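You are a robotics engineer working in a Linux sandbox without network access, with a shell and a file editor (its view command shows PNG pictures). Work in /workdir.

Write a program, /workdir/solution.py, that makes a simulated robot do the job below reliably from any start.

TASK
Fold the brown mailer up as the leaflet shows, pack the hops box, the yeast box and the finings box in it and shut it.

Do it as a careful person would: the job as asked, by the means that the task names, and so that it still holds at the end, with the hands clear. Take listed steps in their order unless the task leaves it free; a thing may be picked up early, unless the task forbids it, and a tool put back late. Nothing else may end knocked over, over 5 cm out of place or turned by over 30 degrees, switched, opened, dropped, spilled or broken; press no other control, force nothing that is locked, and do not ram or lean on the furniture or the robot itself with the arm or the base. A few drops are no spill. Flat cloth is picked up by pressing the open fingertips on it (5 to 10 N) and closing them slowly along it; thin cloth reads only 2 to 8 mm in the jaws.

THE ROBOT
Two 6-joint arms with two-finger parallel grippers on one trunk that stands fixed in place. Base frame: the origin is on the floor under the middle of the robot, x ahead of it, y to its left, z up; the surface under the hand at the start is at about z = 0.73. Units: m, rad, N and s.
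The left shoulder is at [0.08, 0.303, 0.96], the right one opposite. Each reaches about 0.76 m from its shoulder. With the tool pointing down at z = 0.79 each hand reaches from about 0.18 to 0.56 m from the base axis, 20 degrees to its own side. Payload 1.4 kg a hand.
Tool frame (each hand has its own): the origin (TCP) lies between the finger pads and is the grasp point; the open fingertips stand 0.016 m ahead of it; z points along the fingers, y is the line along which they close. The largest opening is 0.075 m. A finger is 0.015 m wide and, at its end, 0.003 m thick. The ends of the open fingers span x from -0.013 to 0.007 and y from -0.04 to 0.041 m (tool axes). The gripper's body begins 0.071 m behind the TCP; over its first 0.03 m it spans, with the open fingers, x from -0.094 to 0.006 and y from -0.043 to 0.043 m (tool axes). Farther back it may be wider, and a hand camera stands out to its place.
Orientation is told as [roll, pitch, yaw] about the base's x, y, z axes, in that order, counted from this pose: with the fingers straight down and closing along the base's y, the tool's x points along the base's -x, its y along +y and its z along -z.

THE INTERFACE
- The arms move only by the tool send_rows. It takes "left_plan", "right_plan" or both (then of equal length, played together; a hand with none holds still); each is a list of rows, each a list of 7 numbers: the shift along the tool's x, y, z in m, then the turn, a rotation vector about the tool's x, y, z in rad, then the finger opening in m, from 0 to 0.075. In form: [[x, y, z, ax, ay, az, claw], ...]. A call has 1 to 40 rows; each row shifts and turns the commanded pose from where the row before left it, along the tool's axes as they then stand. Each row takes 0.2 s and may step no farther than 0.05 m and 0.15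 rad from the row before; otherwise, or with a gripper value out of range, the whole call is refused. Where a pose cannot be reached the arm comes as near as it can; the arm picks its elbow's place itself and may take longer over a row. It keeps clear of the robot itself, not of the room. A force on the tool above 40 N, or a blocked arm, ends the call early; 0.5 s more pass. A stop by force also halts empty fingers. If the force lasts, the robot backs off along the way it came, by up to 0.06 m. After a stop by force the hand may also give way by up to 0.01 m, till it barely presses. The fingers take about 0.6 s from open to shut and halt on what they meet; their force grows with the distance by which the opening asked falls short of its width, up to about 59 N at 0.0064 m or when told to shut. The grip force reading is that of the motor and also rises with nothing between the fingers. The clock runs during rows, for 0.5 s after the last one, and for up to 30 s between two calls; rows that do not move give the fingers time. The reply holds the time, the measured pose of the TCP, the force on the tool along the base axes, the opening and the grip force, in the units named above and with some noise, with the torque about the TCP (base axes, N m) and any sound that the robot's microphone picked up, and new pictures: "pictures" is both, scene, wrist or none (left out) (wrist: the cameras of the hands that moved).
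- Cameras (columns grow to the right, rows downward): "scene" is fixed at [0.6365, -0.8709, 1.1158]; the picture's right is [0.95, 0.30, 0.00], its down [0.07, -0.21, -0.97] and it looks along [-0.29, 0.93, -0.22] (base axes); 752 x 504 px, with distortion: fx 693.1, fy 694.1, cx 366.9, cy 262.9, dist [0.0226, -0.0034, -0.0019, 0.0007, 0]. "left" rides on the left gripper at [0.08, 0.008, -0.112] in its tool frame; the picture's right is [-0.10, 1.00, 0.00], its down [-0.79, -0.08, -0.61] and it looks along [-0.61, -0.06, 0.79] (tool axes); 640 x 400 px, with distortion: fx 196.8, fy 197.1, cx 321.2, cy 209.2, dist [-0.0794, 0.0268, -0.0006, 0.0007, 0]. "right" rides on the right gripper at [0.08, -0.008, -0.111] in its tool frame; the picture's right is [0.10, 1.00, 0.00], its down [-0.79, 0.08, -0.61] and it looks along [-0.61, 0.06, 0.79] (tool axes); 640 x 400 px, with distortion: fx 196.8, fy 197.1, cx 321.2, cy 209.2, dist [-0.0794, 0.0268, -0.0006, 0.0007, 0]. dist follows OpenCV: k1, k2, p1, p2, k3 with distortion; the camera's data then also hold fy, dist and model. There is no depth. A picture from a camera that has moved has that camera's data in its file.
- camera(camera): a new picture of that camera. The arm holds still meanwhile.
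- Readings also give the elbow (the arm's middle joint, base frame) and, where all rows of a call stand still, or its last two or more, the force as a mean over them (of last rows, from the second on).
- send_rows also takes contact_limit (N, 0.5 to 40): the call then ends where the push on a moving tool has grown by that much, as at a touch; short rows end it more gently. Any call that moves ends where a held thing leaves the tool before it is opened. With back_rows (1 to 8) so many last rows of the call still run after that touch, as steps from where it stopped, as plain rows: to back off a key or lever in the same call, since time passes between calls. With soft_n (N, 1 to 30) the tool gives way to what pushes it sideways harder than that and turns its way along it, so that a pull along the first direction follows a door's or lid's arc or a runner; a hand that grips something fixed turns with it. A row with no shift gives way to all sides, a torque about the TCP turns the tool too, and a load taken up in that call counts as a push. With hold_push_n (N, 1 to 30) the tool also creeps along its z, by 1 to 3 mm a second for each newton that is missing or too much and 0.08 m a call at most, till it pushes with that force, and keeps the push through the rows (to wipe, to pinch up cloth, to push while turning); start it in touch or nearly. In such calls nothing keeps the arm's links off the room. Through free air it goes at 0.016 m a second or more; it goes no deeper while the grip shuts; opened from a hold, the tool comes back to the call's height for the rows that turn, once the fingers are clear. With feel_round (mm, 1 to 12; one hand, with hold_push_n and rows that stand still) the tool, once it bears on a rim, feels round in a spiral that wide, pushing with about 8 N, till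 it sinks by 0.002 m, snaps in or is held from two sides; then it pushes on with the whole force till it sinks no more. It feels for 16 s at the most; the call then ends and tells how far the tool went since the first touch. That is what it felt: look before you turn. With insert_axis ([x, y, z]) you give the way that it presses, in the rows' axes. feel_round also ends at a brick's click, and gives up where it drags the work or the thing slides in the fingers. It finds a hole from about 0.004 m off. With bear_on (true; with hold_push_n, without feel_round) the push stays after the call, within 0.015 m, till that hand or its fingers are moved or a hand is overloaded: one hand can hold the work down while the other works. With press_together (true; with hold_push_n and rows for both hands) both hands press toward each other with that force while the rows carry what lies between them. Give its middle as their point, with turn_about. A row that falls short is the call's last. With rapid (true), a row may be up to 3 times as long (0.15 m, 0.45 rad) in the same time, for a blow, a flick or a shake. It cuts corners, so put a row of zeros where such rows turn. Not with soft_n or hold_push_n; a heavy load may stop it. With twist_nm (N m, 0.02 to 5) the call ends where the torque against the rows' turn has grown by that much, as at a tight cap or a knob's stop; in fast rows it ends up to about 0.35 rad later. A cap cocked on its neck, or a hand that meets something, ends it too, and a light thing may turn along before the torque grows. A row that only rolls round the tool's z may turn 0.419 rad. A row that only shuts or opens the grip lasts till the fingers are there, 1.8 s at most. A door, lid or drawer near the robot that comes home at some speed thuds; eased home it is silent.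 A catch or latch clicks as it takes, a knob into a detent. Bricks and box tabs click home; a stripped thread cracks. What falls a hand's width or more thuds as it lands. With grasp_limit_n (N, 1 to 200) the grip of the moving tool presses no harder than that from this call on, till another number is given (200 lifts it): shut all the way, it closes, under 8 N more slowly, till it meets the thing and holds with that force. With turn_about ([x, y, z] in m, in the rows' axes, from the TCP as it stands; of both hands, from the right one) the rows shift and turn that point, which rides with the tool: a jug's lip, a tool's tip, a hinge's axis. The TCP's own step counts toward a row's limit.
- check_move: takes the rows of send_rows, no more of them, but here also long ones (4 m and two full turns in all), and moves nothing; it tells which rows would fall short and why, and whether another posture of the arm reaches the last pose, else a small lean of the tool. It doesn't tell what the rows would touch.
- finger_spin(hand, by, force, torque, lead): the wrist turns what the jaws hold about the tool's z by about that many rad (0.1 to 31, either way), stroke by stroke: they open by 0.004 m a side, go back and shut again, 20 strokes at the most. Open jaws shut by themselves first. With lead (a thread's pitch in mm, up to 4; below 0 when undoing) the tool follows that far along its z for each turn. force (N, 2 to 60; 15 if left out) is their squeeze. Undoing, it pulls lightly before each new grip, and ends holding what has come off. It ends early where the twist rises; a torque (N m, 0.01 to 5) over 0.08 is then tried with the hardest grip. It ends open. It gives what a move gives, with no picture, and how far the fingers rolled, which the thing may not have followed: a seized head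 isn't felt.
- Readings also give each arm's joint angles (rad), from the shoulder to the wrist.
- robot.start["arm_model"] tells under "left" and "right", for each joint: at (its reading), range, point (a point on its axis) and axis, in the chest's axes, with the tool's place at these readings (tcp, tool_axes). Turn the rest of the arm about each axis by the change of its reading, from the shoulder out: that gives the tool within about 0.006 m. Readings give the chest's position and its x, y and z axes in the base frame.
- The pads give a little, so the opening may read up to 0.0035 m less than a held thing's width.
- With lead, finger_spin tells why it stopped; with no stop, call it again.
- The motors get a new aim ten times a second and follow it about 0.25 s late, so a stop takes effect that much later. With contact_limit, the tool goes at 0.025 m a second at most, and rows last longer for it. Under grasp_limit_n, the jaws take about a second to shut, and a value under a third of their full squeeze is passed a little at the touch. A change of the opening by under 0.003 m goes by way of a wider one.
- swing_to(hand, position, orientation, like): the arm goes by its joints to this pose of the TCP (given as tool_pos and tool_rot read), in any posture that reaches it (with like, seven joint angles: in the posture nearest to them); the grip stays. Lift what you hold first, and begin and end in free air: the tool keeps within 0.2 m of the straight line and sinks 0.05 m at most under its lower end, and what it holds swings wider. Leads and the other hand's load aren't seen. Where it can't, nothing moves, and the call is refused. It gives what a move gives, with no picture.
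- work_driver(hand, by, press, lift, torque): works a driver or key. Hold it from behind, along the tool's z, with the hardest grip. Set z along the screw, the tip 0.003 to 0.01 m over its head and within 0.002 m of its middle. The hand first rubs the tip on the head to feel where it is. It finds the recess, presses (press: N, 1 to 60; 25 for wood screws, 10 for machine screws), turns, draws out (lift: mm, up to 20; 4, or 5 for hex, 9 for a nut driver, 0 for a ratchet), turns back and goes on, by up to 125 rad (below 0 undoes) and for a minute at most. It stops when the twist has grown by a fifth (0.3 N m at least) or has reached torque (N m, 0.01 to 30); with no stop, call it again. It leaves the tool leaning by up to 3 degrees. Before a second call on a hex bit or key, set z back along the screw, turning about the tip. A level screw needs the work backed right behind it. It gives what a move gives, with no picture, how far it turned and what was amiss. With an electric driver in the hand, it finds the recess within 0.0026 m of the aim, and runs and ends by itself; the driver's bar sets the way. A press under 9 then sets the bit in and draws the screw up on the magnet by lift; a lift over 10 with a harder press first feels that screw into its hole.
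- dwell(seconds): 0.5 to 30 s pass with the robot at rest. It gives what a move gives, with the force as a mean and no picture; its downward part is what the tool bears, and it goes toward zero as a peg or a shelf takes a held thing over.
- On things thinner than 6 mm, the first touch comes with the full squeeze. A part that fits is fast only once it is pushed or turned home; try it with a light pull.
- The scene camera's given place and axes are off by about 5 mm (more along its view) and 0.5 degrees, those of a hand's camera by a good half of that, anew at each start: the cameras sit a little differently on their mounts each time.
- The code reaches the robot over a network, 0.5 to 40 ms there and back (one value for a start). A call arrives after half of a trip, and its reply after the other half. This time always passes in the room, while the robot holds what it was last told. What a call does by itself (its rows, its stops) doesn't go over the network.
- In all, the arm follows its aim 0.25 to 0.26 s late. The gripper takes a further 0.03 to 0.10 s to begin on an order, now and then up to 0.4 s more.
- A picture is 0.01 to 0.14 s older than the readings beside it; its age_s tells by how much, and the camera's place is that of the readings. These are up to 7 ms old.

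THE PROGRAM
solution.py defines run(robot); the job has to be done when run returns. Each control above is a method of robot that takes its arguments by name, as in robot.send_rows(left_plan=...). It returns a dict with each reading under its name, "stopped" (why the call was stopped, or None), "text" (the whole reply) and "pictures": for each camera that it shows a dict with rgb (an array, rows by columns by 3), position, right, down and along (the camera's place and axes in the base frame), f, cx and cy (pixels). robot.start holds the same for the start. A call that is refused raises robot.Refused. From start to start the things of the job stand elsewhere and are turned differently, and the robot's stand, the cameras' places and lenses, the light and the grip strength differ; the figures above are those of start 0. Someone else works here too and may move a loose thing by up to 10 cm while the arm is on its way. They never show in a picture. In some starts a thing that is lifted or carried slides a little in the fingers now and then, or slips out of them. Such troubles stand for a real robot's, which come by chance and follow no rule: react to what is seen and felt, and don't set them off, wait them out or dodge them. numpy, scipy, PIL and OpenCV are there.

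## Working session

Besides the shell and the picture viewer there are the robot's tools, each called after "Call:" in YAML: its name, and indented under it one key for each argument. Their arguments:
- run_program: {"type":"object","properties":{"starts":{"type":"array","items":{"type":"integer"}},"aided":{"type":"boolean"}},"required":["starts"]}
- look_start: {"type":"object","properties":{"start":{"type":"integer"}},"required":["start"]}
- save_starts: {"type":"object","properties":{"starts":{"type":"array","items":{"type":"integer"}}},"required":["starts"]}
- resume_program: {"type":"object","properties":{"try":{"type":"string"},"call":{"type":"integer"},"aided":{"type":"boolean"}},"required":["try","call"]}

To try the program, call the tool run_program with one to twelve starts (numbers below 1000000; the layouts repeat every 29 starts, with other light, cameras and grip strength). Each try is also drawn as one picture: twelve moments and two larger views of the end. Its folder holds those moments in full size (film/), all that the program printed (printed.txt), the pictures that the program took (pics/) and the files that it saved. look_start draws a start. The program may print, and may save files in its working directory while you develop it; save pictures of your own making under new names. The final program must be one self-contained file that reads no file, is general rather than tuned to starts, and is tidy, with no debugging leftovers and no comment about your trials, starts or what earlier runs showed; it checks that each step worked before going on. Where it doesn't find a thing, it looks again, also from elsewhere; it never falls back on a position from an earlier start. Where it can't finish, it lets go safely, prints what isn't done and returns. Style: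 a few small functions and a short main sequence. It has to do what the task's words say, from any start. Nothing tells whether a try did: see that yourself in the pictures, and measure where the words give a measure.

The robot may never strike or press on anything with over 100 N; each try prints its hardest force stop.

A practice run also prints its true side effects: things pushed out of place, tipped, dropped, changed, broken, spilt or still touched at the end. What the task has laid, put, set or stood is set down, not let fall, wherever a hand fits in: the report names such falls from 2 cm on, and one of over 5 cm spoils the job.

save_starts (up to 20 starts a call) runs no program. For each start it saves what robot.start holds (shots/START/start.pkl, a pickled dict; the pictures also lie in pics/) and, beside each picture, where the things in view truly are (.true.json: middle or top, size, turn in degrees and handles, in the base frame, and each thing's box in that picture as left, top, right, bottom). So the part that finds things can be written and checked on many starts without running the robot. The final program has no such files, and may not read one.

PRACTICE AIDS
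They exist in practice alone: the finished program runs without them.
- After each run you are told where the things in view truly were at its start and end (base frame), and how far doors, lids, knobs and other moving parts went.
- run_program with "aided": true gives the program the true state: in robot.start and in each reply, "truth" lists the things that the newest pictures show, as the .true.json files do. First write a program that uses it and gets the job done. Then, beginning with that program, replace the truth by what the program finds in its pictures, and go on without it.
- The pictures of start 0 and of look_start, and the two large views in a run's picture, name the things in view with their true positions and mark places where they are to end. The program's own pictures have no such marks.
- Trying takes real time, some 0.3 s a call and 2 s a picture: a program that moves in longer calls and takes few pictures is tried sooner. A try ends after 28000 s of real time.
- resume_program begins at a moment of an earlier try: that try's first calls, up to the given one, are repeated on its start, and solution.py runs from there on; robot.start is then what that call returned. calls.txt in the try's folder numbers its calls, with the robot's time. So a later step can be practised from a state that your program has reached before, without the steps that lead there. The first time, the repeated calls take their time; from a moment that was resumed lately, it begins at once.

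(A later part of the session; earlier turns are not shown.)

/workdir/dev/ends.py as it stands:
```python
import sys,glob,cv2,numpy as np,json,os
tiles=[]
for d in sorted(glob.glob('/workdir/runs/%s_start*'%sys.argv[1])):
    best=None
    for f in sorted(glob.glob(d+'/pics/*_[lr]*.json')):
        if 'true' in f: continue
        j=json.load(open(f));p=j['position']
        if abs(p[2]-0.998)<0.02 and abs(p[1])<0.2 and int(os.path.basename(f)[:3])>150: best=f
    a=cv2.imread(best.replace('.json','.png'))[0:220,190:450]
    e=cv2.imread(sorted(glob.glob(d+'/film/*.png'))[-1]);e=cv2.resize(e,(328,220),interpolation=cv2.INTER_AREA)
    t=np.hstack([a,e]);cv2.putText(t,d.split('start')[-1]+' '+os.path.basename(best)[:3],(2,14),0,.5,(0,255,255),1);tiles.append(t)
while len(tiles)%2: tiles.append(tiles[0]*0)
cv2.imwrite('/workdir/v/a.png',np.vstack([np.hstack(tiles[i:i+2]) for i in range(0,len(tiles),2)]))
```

Call:
run_program:
  starts: [355,356,359,360,362,363]

```text
start 355: the program ran to its end; ended at 751 s after 234 calls; force stops 1, the hardest at 47 N; side effects: none; picture: runs/105_start355/film.png
truly, at the start (base frame, m): brown mailer middle [0.271, 0.078, 0.731], turned -107.0 degrees; hops box middle [0.536, 0.239, 0.738], turned 110.0 degrees; brown mailer inside top [0.274, 0.077, 0.733], turned -107.0 degrees; yeast box middle [0.359, -0.182, 0.738], turned 131.0 degrees; finings box middle [0.529, -0.187, 0.738], turned 133.0 degrees; folded green t-shirt middle [0.358, -0.445, 0.759], turned -89.0 degrees; brown mailer left back ear middle [0.397, 0.168, 0.731], turned to 0.0 degrees (shut 90.0, open 0.0); folded green t-shirt middle [0.353, -0.443, 0.739], turned -91.0 degrees; brown mailer left outer wall middle [0.309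, 0.205, 0.731], turned to 0.0 degrees (shut 90.0, open 0.0); brown mailer left wall top middle [0.32, 0.242, 0.731], turned to 0.0 degrees (shut 90.0, open 0.0); brown mailer back wall middle [0.363, 0.05, 0.731], turned to -0.0 degrees (shut 90.0, open 0.0); brown mailer left lid wing middle [0.486, 0.131, 0.731], turned to 0.0 degrees (shut 90.0, open 0.0); brown mailer left inner wall middle [0.331, 0.277, 0.731], turned to 0.0 degrees (shut 90.0, open 0.0); brown mailer lid middle [0.453, 0.023, 0.731], turned to -0.0 degrees (shut 90.0, open 0.0); brown mailer left front ear middle [0.215, 0.223, 0.731], turned to -0.0 degrees (shut 90.0, open 0.0); brown mailer front wall middle [0.179, 0.106, 0.731], turned to 0.0 degrees (shut 90.0, open 0.0)
truly, at the end (base frame, m): brown mailer left wall top middle [0.379, 0.105, 0.801], turned to 80.4 degrees (shut 90.0, open 0.0); brown mailer right wall top middle [0.397, -0.085, 0.801], turned to 80.3 degrees (shut 90.0, open 0.0); brown mailer left front ear middle [0.343, 0.101, 0.766], turned to 89.5 degrees (shut 90.0, open 0.0); brown mailer left outer wall middle [0.379, 0.108, 0.766], turned to 89.7 degrees (shut 90.0, open 0.0); brown mailer left inner wall middle [0.379, 0.101, 0.768], turned to 98.9 degrees (shut 90.0, open 0.0); brown mailer right outer wall middle [0.398, -0.088, 0.766], turned to 89.7 degrees (shut 90.0, open 0.0); brown mailer right inner wall middle [0.397, -0.081, 0.768], turned to 99.0 degrees (shut 90.0, open 0.0); brown mailer lid middle [0.388, 0.01, 0.798], turned to 91.1 degrees (shut 90.0, open 0.0); brown mailer front wall middle [0.325, 0.004, 0.766], turned to 86.8 degrees (shut 90.0, open 0.0); brown mailer tuck flap middle [0.329, 0.004, 0.765], turned to 88.5 degrees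 (shut 90.0, open 0.0); folded green t-shirt middle [0.358, -0.445, 0.759], turned -89.0 degrees; folded green t-shirt middle [0.353, -0.443, 0.739], turned -91.0 degrees; leaflet middle [0.701, 0.094, 0.863], turned -90.0 degrees
truly, parts that move: brown mailer left back ear turns from 90 (shut) to 0 (open) degrees: 0 at the start, -3.9 to 155.4 on the way, 89.6 at the end; brown mailer left outer wall turns from 90 (shut) to 0 (open) degrees: 0 at the start, -0.3 to 90.4 on the way, 89.7 at the end; brown mailer left wall top turns from 90 (shut) to 0 (open) degrees: 0 at the start, 0 to 99.1 on the way, 80.4 at the end; brown mailer back wall turns from 90 (shut) to 0 (open) degrees: -0 at the start, -0 to 92.2 on the way, 91.1 at the end; brown mailer left lid wing turns from 90 (shut) to 0 (open) degrees: 0 at the start, -16.4 to 92.1 on the way, 89.1 at the end; brown mailer left inner wall turns from 90 (shut) to 0 (open) degrees: 0 at the start, -0.2 to 109.2 on the way, 98.9 at the end; brown mailer lid turns from 90 (shut) to 0 (open) degrees: -0 at the start, -31.4 to 91.1 on the way, 91.1 at the end; brown mailer left front ear turns from 90 (shut) to 0 (open) degrees: -0 at the start, -24.5 to 159.8 on the way, 89.5 at the end
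The mailer is folded, packed and shut.

start 356: the program ran to its end; ended at 647 s after 196 calls; force stops 0; side effects: none; picture: runs/105_start356/film.png
truly, at the start (base frame, m): brown mailer middle [0.375, 0.093, 0.731], turned -103.0 degrees; hops box middle [0.57, 0.333, 0.738], turned 29.0 degrees; brown mailer inside top [0.379, 0.092, 0.733], turned -103.0 degrees; yeast box middle [0.612, -0.258, 0.738], turned -173.0 degrees; finings box middle [0.519, -0.243, 0.738], turned 17.0 degrees; brown mailer left front ear middle [0.31, 0.233, 0.731], turned to -0.0 degrees (shut 90.0, open 0.0); folded green t-shirt middle [0.457, -0.495, 0.759], turned -89.0 degrees; brown mailer left outer wall middle [0.405, 0.222, 0.731], turned to 0.0 degrees (shut 90.0, open 0.0); brown mailer left wall top middle [0.413, 0.259, 0.731], turned to 0.0 degrees (shut 90.0, open 0.0); folded green t-shirt middle [0.453, -0.493, 0.739], turned -91.0 degrees; brown mailer front wall middle [0.281, 0.114, 0.731], turned to 0.0 degrees (shut 90.0, open 0.0); brown mailer left inner wall middle [0.421, 0.296, 0.731], turned to 0.0 degrees (shut 90.0, open 0.0); brown mailer left back ear middle [0.494, 0.191, 0.731], turned to 0.0 degrees (shut 90.0, open 0.0); brown mailer back wall middle [0.468, 0.071, 0.731], turned to -0.0 degrees (shut 90.0, open 0.0); brown mailer right front ear middle [0.255, -0.005, 0.731], turned to -0.0 degrees (shut 90.0, open 0.0); brown mailer right outer wall middle [0.345, -0.037, 0.731], turned to 0.0 degrees (shut 90.0, open 0.0)
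truly, at the end (base frame, m): brown mailer left wall top middle [0.38, 0.092, 0.801], turned to 79.9 degrees (shut 90.0, open 0.0); brown mailer right wall top middle [0.402, -0.097, 0.801], turned to 79.9 degrees (shut 90.0, open 0.0); brown mailer left outer wall middle [0.379, 0.095, 0.766], turned to 89.7 degrees (shut 90.0, open 0.0); brown mailer left inner wall middle [0.38, 0.088, 0.768], turned to 99.5 degrees (shut 90.0, open 0.0); brown mailer right outer wall middle [0.402, -0.101, 0.766], turned to 89.7 degrees (shut 90.0, open 0.0); brown mailer right inner wall middle [0.401, -0.094, 0.768], turned to 99.4 degrees (shut 90.0, open 0.0); brown mailer lid middle [0.391, -0.003, 0.798], turned to 91.1 degrees (shut 90.0, open 0.0); brown mailer front wall middle [0.329, -0.01, 0.766], turned to 89.2 degrees (shut 90.0, open 0.0); brown mailer back wall middle [0.451, 0.004, 0.766], turned to 91.1 degrees (shut 90.0, open 0.0); folded green t-shirt middle [0.457, -0.495, 0.759], turned -89.0 degrees; folded green t-shirt middle [0.453, -0.493, 0.739], turned -91.0 degrees
truly, parts that move: brown mailer left front ear turns from 90 (shut) to 0 (open) degrees: -0 at the start, -37.3 to 157.8 on the way, 89.6 at the end; brown mailer left outer wall turns from 90 (shut) to 0 (open) degrees: 0 at the start, 0 to 90.3 on the way, 89.7 at the end; brown mailer left wall top turns from 90 (shut) to 0 (open) degrees: 0 at the start, 0 to 99.2 on the way, 79.9 at the end; brown mailer front wall turns from 90 (shut) to 0 (open) degrees: 0 at the start, 0 to 150.6 on the way, 89.2 at the end; brown mailer left inner wall turns from 90 (shut) to 0 (open) degrees: 0 at the start, -0.1 to 111.1 on the way, 99.5 at the end; brown mailer left back ear turns from 90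 (shut) to 0 (open) degrees: 0 at the start, -4.9 to 157.2 on the way, 89.6 at the end; brown mailer back wall turns from 90 (shut) to 0 (open) degrees: -0 at the start, -0 to 91.1 on the way, 91.1 at the end; brown mailer right front ear turns from 90 (shut) to 0 (open) degrees: -0 at the start, -37.3 to 158.9 on the way, 89.6 at the end
The mailer is folded, packed and shut.

start 359: the program ran to its end; ended at 696 s after 220 calls; force stops 0; side effects: none; picture: runs/105_start359/film.png
truly, at the start (base frame, m): brown mailer middle [0.31, 0.047, 0.731], turned -110.0 degrees; hops box middle [0.5, 0.299, 0.738], turned 162.0 degrees; brown mailer inside top [0.314, 0.045, 0.733], turned -110.0 degrees; yeast box middle [0.363, -0.189, 0.738], turned -36.0 degrees; finings box middle [0.585, -0.19, 0.738], turned -137.0 degrees; folded green t-shirt middle [0.407, -0.495, 0.759], turned -89.0 degrees; folded green t-shirt middle [0.403, -0.493, 0.739], turned -91.0 degrees; brown mailer left outer wall middle [0.356, 0.172, 0.731], turned to 0.0 degrees (shut 90.0, open 0.0); brown mailer left front ear middle [0.264, 0.195, 0.731], turned to -0.0 degrees (shut 90.0, open 0.0); brown mailer front wall middle [0.221, 0.08, 0.731], turned to 0.0 degrees (shut 90.0, open 0.0); brown mailer left wall top middle [0.37, 0.207, 0.731], turned to 0.0 degrees (shut 90.0, open 0.0); brown mailer left back ear middle [0.442, 0.129, 0.731], turned to 0.0 degrees (shut 90.0, open 0.0); brown mailer back wall middle [0.401, 0.014, 0.731], turned to -0.0 degrees (shut 90.0, open 0.0); brown mailer left inner wall middle [0.382, 0.242, 0.731], turned to 0.0 degrees (shut 90.0, open 0.0); brown mailer right outer wall middle [0.264, -0.078, 0.731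], turned to 0.0 degrees (shut 90.0, open 0.0); brown mailer right front ear middle [0.179, -0.035, 0.731], turned to -0.0 degrees (shut 90.0, open 0.0)
truly, at the end (base frame, m): brown mailer left wall top middle [0.393, 0.097, 0.801], turned to 80.5 degrees (shut 90.0, open 0.0); brown mailer right wall top middle [0.409, -0.093, 0.801], turned to 80.3 degrees (shut 90.0, open 0.0); brown mailer left front ear middle [0.358, 0.094, 0.766], turned to 89.5 degrees (shut 90.0, open 0.0); brown mailer left outer wall middle [0.393, 0.1, 0.766], turned to 89.7 degrees (shut 90.0, open 0.0); brown mailer left inner wall middle [0.393, 0.093, 0.768], turned to 98.8 degrees (shut 90.0, open 0.0); brown mailer right outer wall middle [0.409, -0.096, 0.766], turned to 89.7 degrees (shut 90.0, open 0.0); brown mailer right inner wall middle [0.409, -0.089, 0.768], turned to 99.0 degrees (shut 90.0, open 0.0); brown mailer lid middle [0.401, 0.002, 0.798], turned to 91.1 degrees (shut 90.0, open 0.0); brown mailer front wall middle [0.339, -0.003, 0.766], turned to 88.1 degrees (shut 90.0, open 0.0); brown mailer tuck flap middle [0.342, -0.003, 0.765], turned to 88.5 degrees (shut 90.0, open 0.0); brown mailer back wall middle [0.462, 0.007, 0.766], turned to 91.1 degrees (shut 90.0, open 0.0); folded green t-shirt middle [0.407, -0.495, 0.759], turned -89.0 degrees; folded green t-shirt middle [0.403, -0.493, 0.739], turned -91.0 degrees
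truly, parts that move: brown mailer left outer wall turns from 90 (shut) to 0 (open) degrees: 0 at the start, 0 to 90.4 on the way, 89.7 at the end; brown mailer left front ear turns from 90 (shut) to 0 (open) degrees: -0 at the start, -27.9 to 158.7 on the way, 89.5 at the end; brown mailer front wall turns from 90 (shut) to 0 (open) degrees: 0 at the start, 0 to 148.4 on the way, 88.1 at the end; brown mailer left wall top turns from 90 (shut) to 0 (open) degrees: 0 at the start, 0 to 97.9 on the way, 80.5 at the end; brown mailer left back ear turns from 90 (shut) to 0 (open) degrees: 0 at the start, -2.4 to 154.2 on the way, 89.6 at the end; brown mailer back wall turns from 90 (shut) to 0 (open) degrees: -0 at the start, -0 to 91.1 on the way, 91.1 at the end; brown mailer left inner wall turns from 90 (shut) to 0 (open) degrees: 0 at the start, -0.1 to 109.9 on the way, 98.8 at the end; brown mailer right outer wall turns from 90 (shut) to 0 (open) degrees: 0 at the start, -0.7 to 90.3 on the way, 89.7 at the end
The mailer is folded, packed and shut.

start 360: the program ran to its end; ended at 754 s after 230 calls; force stops 0; side effects: none; picture: runs/105_start360/film.png
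truly, at the start (base frame, m): brown mailer middle [0.265, -0.025, 0.731], turned -107.0 degrees; hops box middle [0.497, 0.172, 0.738], turned -174.0 degrees; brown mailer inside top [0.269, -0.026, 0.733], turned -107.0 degrees; yeast box middle [0.539, -0.261, 0.738], turned 59.0 degrees; finings box middle [0.267, -0.353, 0.738], turned -37.0 degrees; brown mailer front wall middle [0.173, 0.003, 0.731], turned to 0.0 degrees (shut 90.0, open 0.0); brown mailer left outer wall middle [0.303, 0.102, 0.731], turned to 0.0 degrees (shut 90.0, open 0.0); brown mailer back wall middle [0.357, -0.053, 0.731], turned to -0.0 degrees (shut 90.0, open 0.0); brown mailer left front ear middle [0.21, 0.12, 0.731], turned to -0.0 degrees (shut 90.0, open 0.0); brown mailer left back ear middle [0.391, 0.065, 0.731], turned to 0.0 degrees (shut 90.0, open 0.0); brown mailer left wall top middle [0.314, 0.139, 0.731], turned to 0.0 degrees (shut 90.0, open 0.0); brown mailer right outer wall middle [0.226, -0.152, 0.731], turned to 0.0 degrees (shut 90.0, open 0.0); brown mailer right front ear middle [0.139, -0.115, 0.731], turned to -0.0 degrees (shut 90.0, open 0.0); brown mailer left inner wall middle [0.325, 0.174, 0.731], turned to 0.0 degrees (shut 90.0, open 0.0); brown mailer right back ear middle [0.32, -0.17, 0.731], turned to 0.0 degrees (shut 90.0, open 0.0); brown mailer right lid wing middle [0.415, -0.188, 0.731], turned to 0.0 degrees (shut 90.0, open 0.0)
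truly, at the end (base frame, m): brown mailer left wall top middle [0.377, 0.1, 0.801], turned to 89.0 degrees (shut 90.0, open 0.0); brown mailer right wall top middle [0.4, -0.089, 0.801], turned to 79.9 degrees (shut 90.0, open 0.0); brown mailer left outer wall middle [0.376, 0.103, 0.766], turned to 89.6 degrees (shut 90.0, open 0.0); brown mailer left lid wing middle [0.378, 0.093, 0.772], turned to 89.1 degrees (shut 90.0, open 0.0); brown mailer left inner wall middle [0.377, 0.096, 0.767], turned to 90.4 degrees (shut 90.0, open 0.0); brown mailer right outer wall middle [0.4, -0.092, 0.766], turned to 89.7 degrees (shut 90.0, open 0.0); brown mailer right inner wall middle [0.399, -0.085, 0.768], turned to 99.4 degrees (shut 90.0, open 0.0); brown mailer lid middle [0.389, 0.006, 0.798], turned to 91.1 degrees (shut 90.0, open 0.0); brown mailer front wall middle [0.327, -0.002, 0.766], turned to 89.2 degrees (shut 90.0, open 0.0); brown mailer tuck flap middle [0.33, -0.002, 0.765], turned to 88.5 degrees (shut 90.0, open 0.0); brown mailer back wall middle [0.449, 0.013, 0.766], turned to 91.1 degrees (shut 90.0, open 0.0); leaflet middle [0.702, -0.049, 0.863], turned -87.0 degrees; folded green t-shirt middle [0.357, -0.595, 0.759], turned -89.0 degrees; folded green t-shirt middle [0.353, -0.593, 0.739], turned -91.0 degrees
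truly, parts that move: brown mailer front wall turns from 90 (shut) to 0 (open) degrees: 0 at the start, 0 to 152.8 on the way, 89.2 at the end; brown mailer left outer wall turns from 90 (shut) to 0 (open) degrees: 0 at the start, 0 to 90.3 on the way, 89.6 at the end; brown mailer back wall turns from 90 (shut) to 0 (open) degrees: -0 at the start, -0 to 92.2 on the way, 91.1 at the end; brown mailer left front ear turns from 90 (shut) to 0 (open) degrees: -0 at the start, -45.8 to 158.7 on the way, 89.5 at the end; brown mailer left back ear turns from 90 (shut) to 0 (open) degrees: 0 at the start, -3.9 to 152.9 on the way, 89.6 at the end; brown mailer left wall top turns from 90 (shut) to 0 (open) degrees: 0 at the start, 0 to 99.2 on the way, 89 at the end; brown mailer right outer wall turns from 90 (shut) to 0 (open) degrees: 0 at the start, -0.4 to 90.4 on the way, 89.7 at the end; brown mailer right front ear turns from 90 (shut) to 0 (open) degrees: -0 at the start, -45.8 to 158 on the way, 89.6 at the end
The mailer is folded, packed and shut.

start 362: the program ran to its end; ended at 828 s after 267 calls; force stops 0; side effects: none; picture: runs/105_start362/film.png
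truly, at the start (base frame, m): brown mailer middle [0.316, -0.143, 0.731], turned -107.0 degrees; hops box middle [0.542, 0.056, 0.738], turned 16.0 degrees; brown mailer inside top [0.32, -0.144, 0.733], turned -107.0 degrees; yeast box middle [0.487, -0.42, 0.738], turned 142.0 degrees; finings box middle [0.612, -0.379, 0.738], turned -79.0 degrees; brown mailer left front ear middle [0.262, 0.002, 0.731], turned to -0.0 degrees (shut 90.0, open 0.0); brown mailer left outer wall middle [0.356, -0.016, 0.731], turned to 0.0 degrees (shut 90.0, open 0.0); brown mailer left wall top middle [0.367, 0.02, 0.731], turned to 0.0 degrees (shut 90.0, open 0.0); brown mailer front wall middle [0.225, -0.114, 0.731], turned to 0.0 degrees (shut 90.0, open 0.0); brown mailer left inner wall middle [0.378, 0.056, 0.731], turned to 0.0 degrees (shut 90.0, open 0.0); brown mailer left back ear middle [0.443, -0.054, 0.731], turned to 0.0 degrees (shut 90.0, open 0.0); brown mailer right outer wall middle [0.277, -0.27, 0.731], turned to 0.0 degrees (shut 90.0, open 0.0); brown mailer right wall top middle [0.266, -0.306, 0.731], turned to 0.0 degrees (shut 90.0, open 0.0); brown mailer right inner wall middle [0.255, -0.342, 0.731], turned to 0.0 degrees (shut 90.0, open 0.0); brown mailer back wall middle [0.408, -0.171, 0.731], turned to -0.0 degrees (shut 90.0, open 0.0); brown mailer right back ear middle [0.371, -0.288, 0.731], turned to 0.0 degrees (shut 90.0, open 0.0)
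truly, at the end (base frame, m): brown mailer middle [0.407, -0.004, 0.731], turned -85.0 degrees; brown mailer left wall top middle [0.398, 0.091, 0.801], turned to 80.0 degrees (shut 90.0, open 0.0); brown mailer right wall top middle [0.416, -0.099, 0.801], turned to 79.4 degrees (shut 90.0, open 0.0); brown mailer right front ear middle [0.38, -0.102, 0.766], turned to 89.5 degrees (shut 90.0, open 0.0); brown mailer left outer wall middle [0.398, 0.094, 0.766], turned to 89.7 degrees (shut 90.0, open 0.0); brown mailer left inner wall middle [0.398, 0.087, 0.768], turned to 99.4 degrees (shut 90.0, open 0.0); brown mailer right outer wall middle [0.416, -0.102, 0.766], turned to 89.7 degrees (shut 90.0, open 0.0); brown mailer right inner wall middle [0.415, -0.095, 0.768], turned to 99.9 degrees (shut 90.0, open 0.0); brown mailer lid middle [0.407, -0.004, 0.798], turned to 91.1 degrees (shut 90.0, open 0.0); brown mailer front wall middle [0.343, -0.01, 0.766], turned to 86.4 degrees (shut 90.0, open 0.0); brown mailer tuck flap middle [0.348, -0.01, 0.765], turned to 88.5 degrees (shut 90.0, open 0.0); leaflet middle [0.763, -0.105, 0.863], turned -90.0 degrees
truly, parts that move: brown mailer left front ear turns from 90 (shut) to 0 (open) degrees: -0 at the start, -40.7 to 160 on the way, 89.5 at the end; brown mailer left outer wall turns from 90 (shut) to 0 (open) degrees: 0 at the start, -0.1 to 90.4 on the way, 89.7 at the end; brown mailer left wall top turns from 90 (shut) to 0 (open) degrees: 0 at the start, 0 to 99.1 on the way, 80 at the end; brown mailer front wall turns from 90 (shut) to 0 (open) degrees: 0 at the start, 0 to 151.4 on the way, 86.4 at the end; brown mailer left inner wall turns from 90 (shut) to 0 (open) degrees: 0 at the start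, 0 to 110.8 on the way, 99.4 at the end; brown mailer left back ear turns from 90 (shut) to 0 (open) degrees: 0 at the start, -1.8 to 154.2 on the way, 89.6 at the end; brown mailer right outer wall turns from 90 (shut) to 0 (open) degrees: 0 at the start, -0.1 to 90.4 on the way, 89.7 at the end; brown mailer right wall top turns from 90 (shut) to 0 (open) degrees: 0 at the start, -0.5 to 91.6 on the way, 79.4 at the end
The mailer is folded, packed and shut.

start 363: the program ran to its end; ended at 671 s after 208 calls; force stops 0; side effects: none; picture: runs/105_start363/film.png
truly, at the start (base frame, m): brown mailer middle [0.344, 0.044, 0.731], turned -72.0 degrees; hops box middle [0.604, 0.332, 0.738], turned -137.0 degrees; brown mailer inside top [0.348, 0.045, 0.733], turned -72.0 degrees; yeast box middle [0.472, -0.242, 0.738], turned 169.0 degrees; finings box middle [0.67, -0.268, 0.738], turned 4.0 degrees; brown mailer left front ear middle [0.216, 0.131, 0.731], turned to -0.0 degrees (shut 90.0, open 0.0); brown mailer front wall middle [0.253, 0.014, 0.731], turned to 0.0 degrees (shut 90.0, open 0.0); folded green t-shirt middle [0.457, -0.495, 0.759], turned -89.0 degrees; brown mailer left outer wall middle [0.303, 0.17, 0.731], turned to 0.0 degrees (shut 90.0, open 0.0); folded green t-shirt middle [0.453, -0.493, 0.739], turned -91.0 degrees; brown mailer left wall top middle [0.291, 0.206, 0.731], turned to 0.0 degrees (shut 90.0, open 0.0); brown mailer left inner wall middle [0.28, 0.242, 0.731], turned to 0.0 degrees (shut 90.0, open 0.0); brown mailer left back ear middle [0.396, 0.19, 0.731], turned to 0.0 degrees (shut 90.0, open 0.0); brown mailer back wall middle [0.436, 0.074, 0.731], turned to -0.0 degrees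 (shut 90.0, open 0.0); brown mailer right front ear middle [0.292, -0.102, 0.731], turned to -0.0 degrees (shut 90.0, open 0.0); brown mailer right outer wall middle [0.385, -0.083, 0.731], turned to 0.0 degrees (shut 90.0, open 0.0)
truly, at the end (base frame, m): brown mailer left wall top middle [0.389, 0.096, 0.801], turned to 80.1 degrees (shut 90.0, open 0.0); brown mailer right wall top middle [0.404, -0.094, 0.801], turned to 80.1 degrees (shut 90.0, open 0.0); brown mailer left outer wall middle [0.389, 0.1, 0.766], turned to 89.7 degrees (shut 90.0, open 0.0); brown mailer right outer wall middle [0.405, -0.097, 0.766], turned to 89.7 degrees (shut 90.0, open 0.0); brown mailer left inner wall middle [0.39, 0.092, 0.768], turned to 99.3 degrees (shut 90.0, open 0.0); brown mailer right inner wall middle [0.404, -0.09, 0.768], turned to 99.2 degrees (shut 90.0, open 0.0); brown mailer lid middle [0.397, 0.001, 0.798], turned to 91.1 degrees (shut 90.0, open 0.0); brown mailer front wall middle [0.335, -0.004, 0.766], turned to 88.8 degrees (shut 90.0, open 0.0); folded green t-shirt middle [0.457, -0.495, 0.759], turned -89.0 degrees; folded green t-shirt middle [0.453, -0.493, 0.739], turned -91.0 degrees
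truly, parts that move: brown mailer left front ear turns from 90 (shut) to 0 (open) degrees: -0 at the start, -31.7 to 157.6 on the way, 89.6 at the end; brown mailer front wall turns from 90 (shut) to 0 (open) degrees: 0 at the start, 0 to 149.3 on the way, 88.8 at the end; brown mailer left outer wall turns from 90 (shut) to 0 (open) degrees: 0 at the start, 0 to 90.4 on the way, 89.7 at the end; brown mailer left wall top turns from 90 (shut) to 0 (open) degrees: 0 at the start, 0 to 98.7 on the way, 80.1 at the end; brown mailer left inner wall turns from 90 (shut) to 0 (open) degrees: 0 at the start, 0 to 111 on the way, 99.3 at the end; brown mailer left back ear turns from 90 (shut) to 0 (open) degrees: 0 at the start, -5.1 to 158.4 on the way, 89.6 at the end; brown mailer back wall turns from 90 (shut) to 0 (open) degrees: -0 at the start, -0 to 93.5 on the way, 91.1 at the end; brown mailer right front ear turns from 90 (shut) to 0 (open) degrees: -0 at the start, -31.7 to 158.1 on the way, 89.6 at the end
The mailer is folded, packed and shut.
```

```bash
cd /workdir && python dev/ends.py 105
```

```text
(no output)
```

View /workdir/v/a.png

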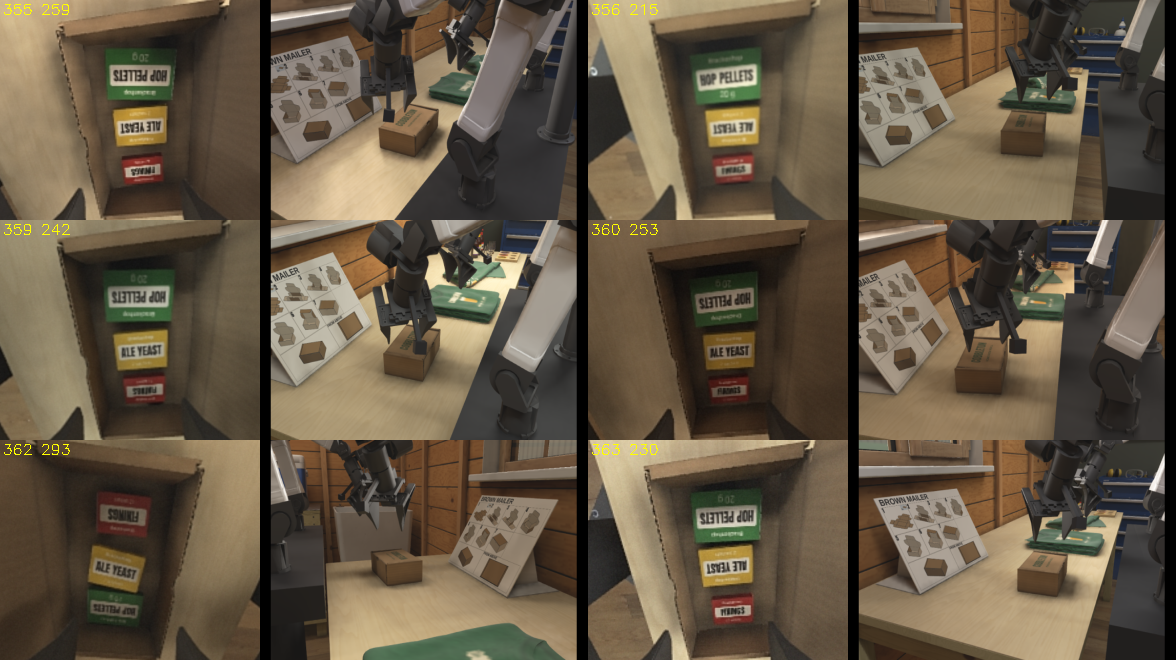

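```bash
cd /workdir && cmp solution.py dev/final_v3.py && echo same && wc -l solution.py && free -m && df -h /workdir | tail -1 && ls | head -40
```

```text
same
1668 solution.py
               total        used        free      shared  buff/cache   available
Mem:            3984         371        3477          13         378        3613
Swap:              0           0           0
/dev/vda        252G   11G   71G  13% /
__pycache__
cache
dev
final
mk
nt
pics
runs
shots
solution.py
src
src_048
start0
v
```

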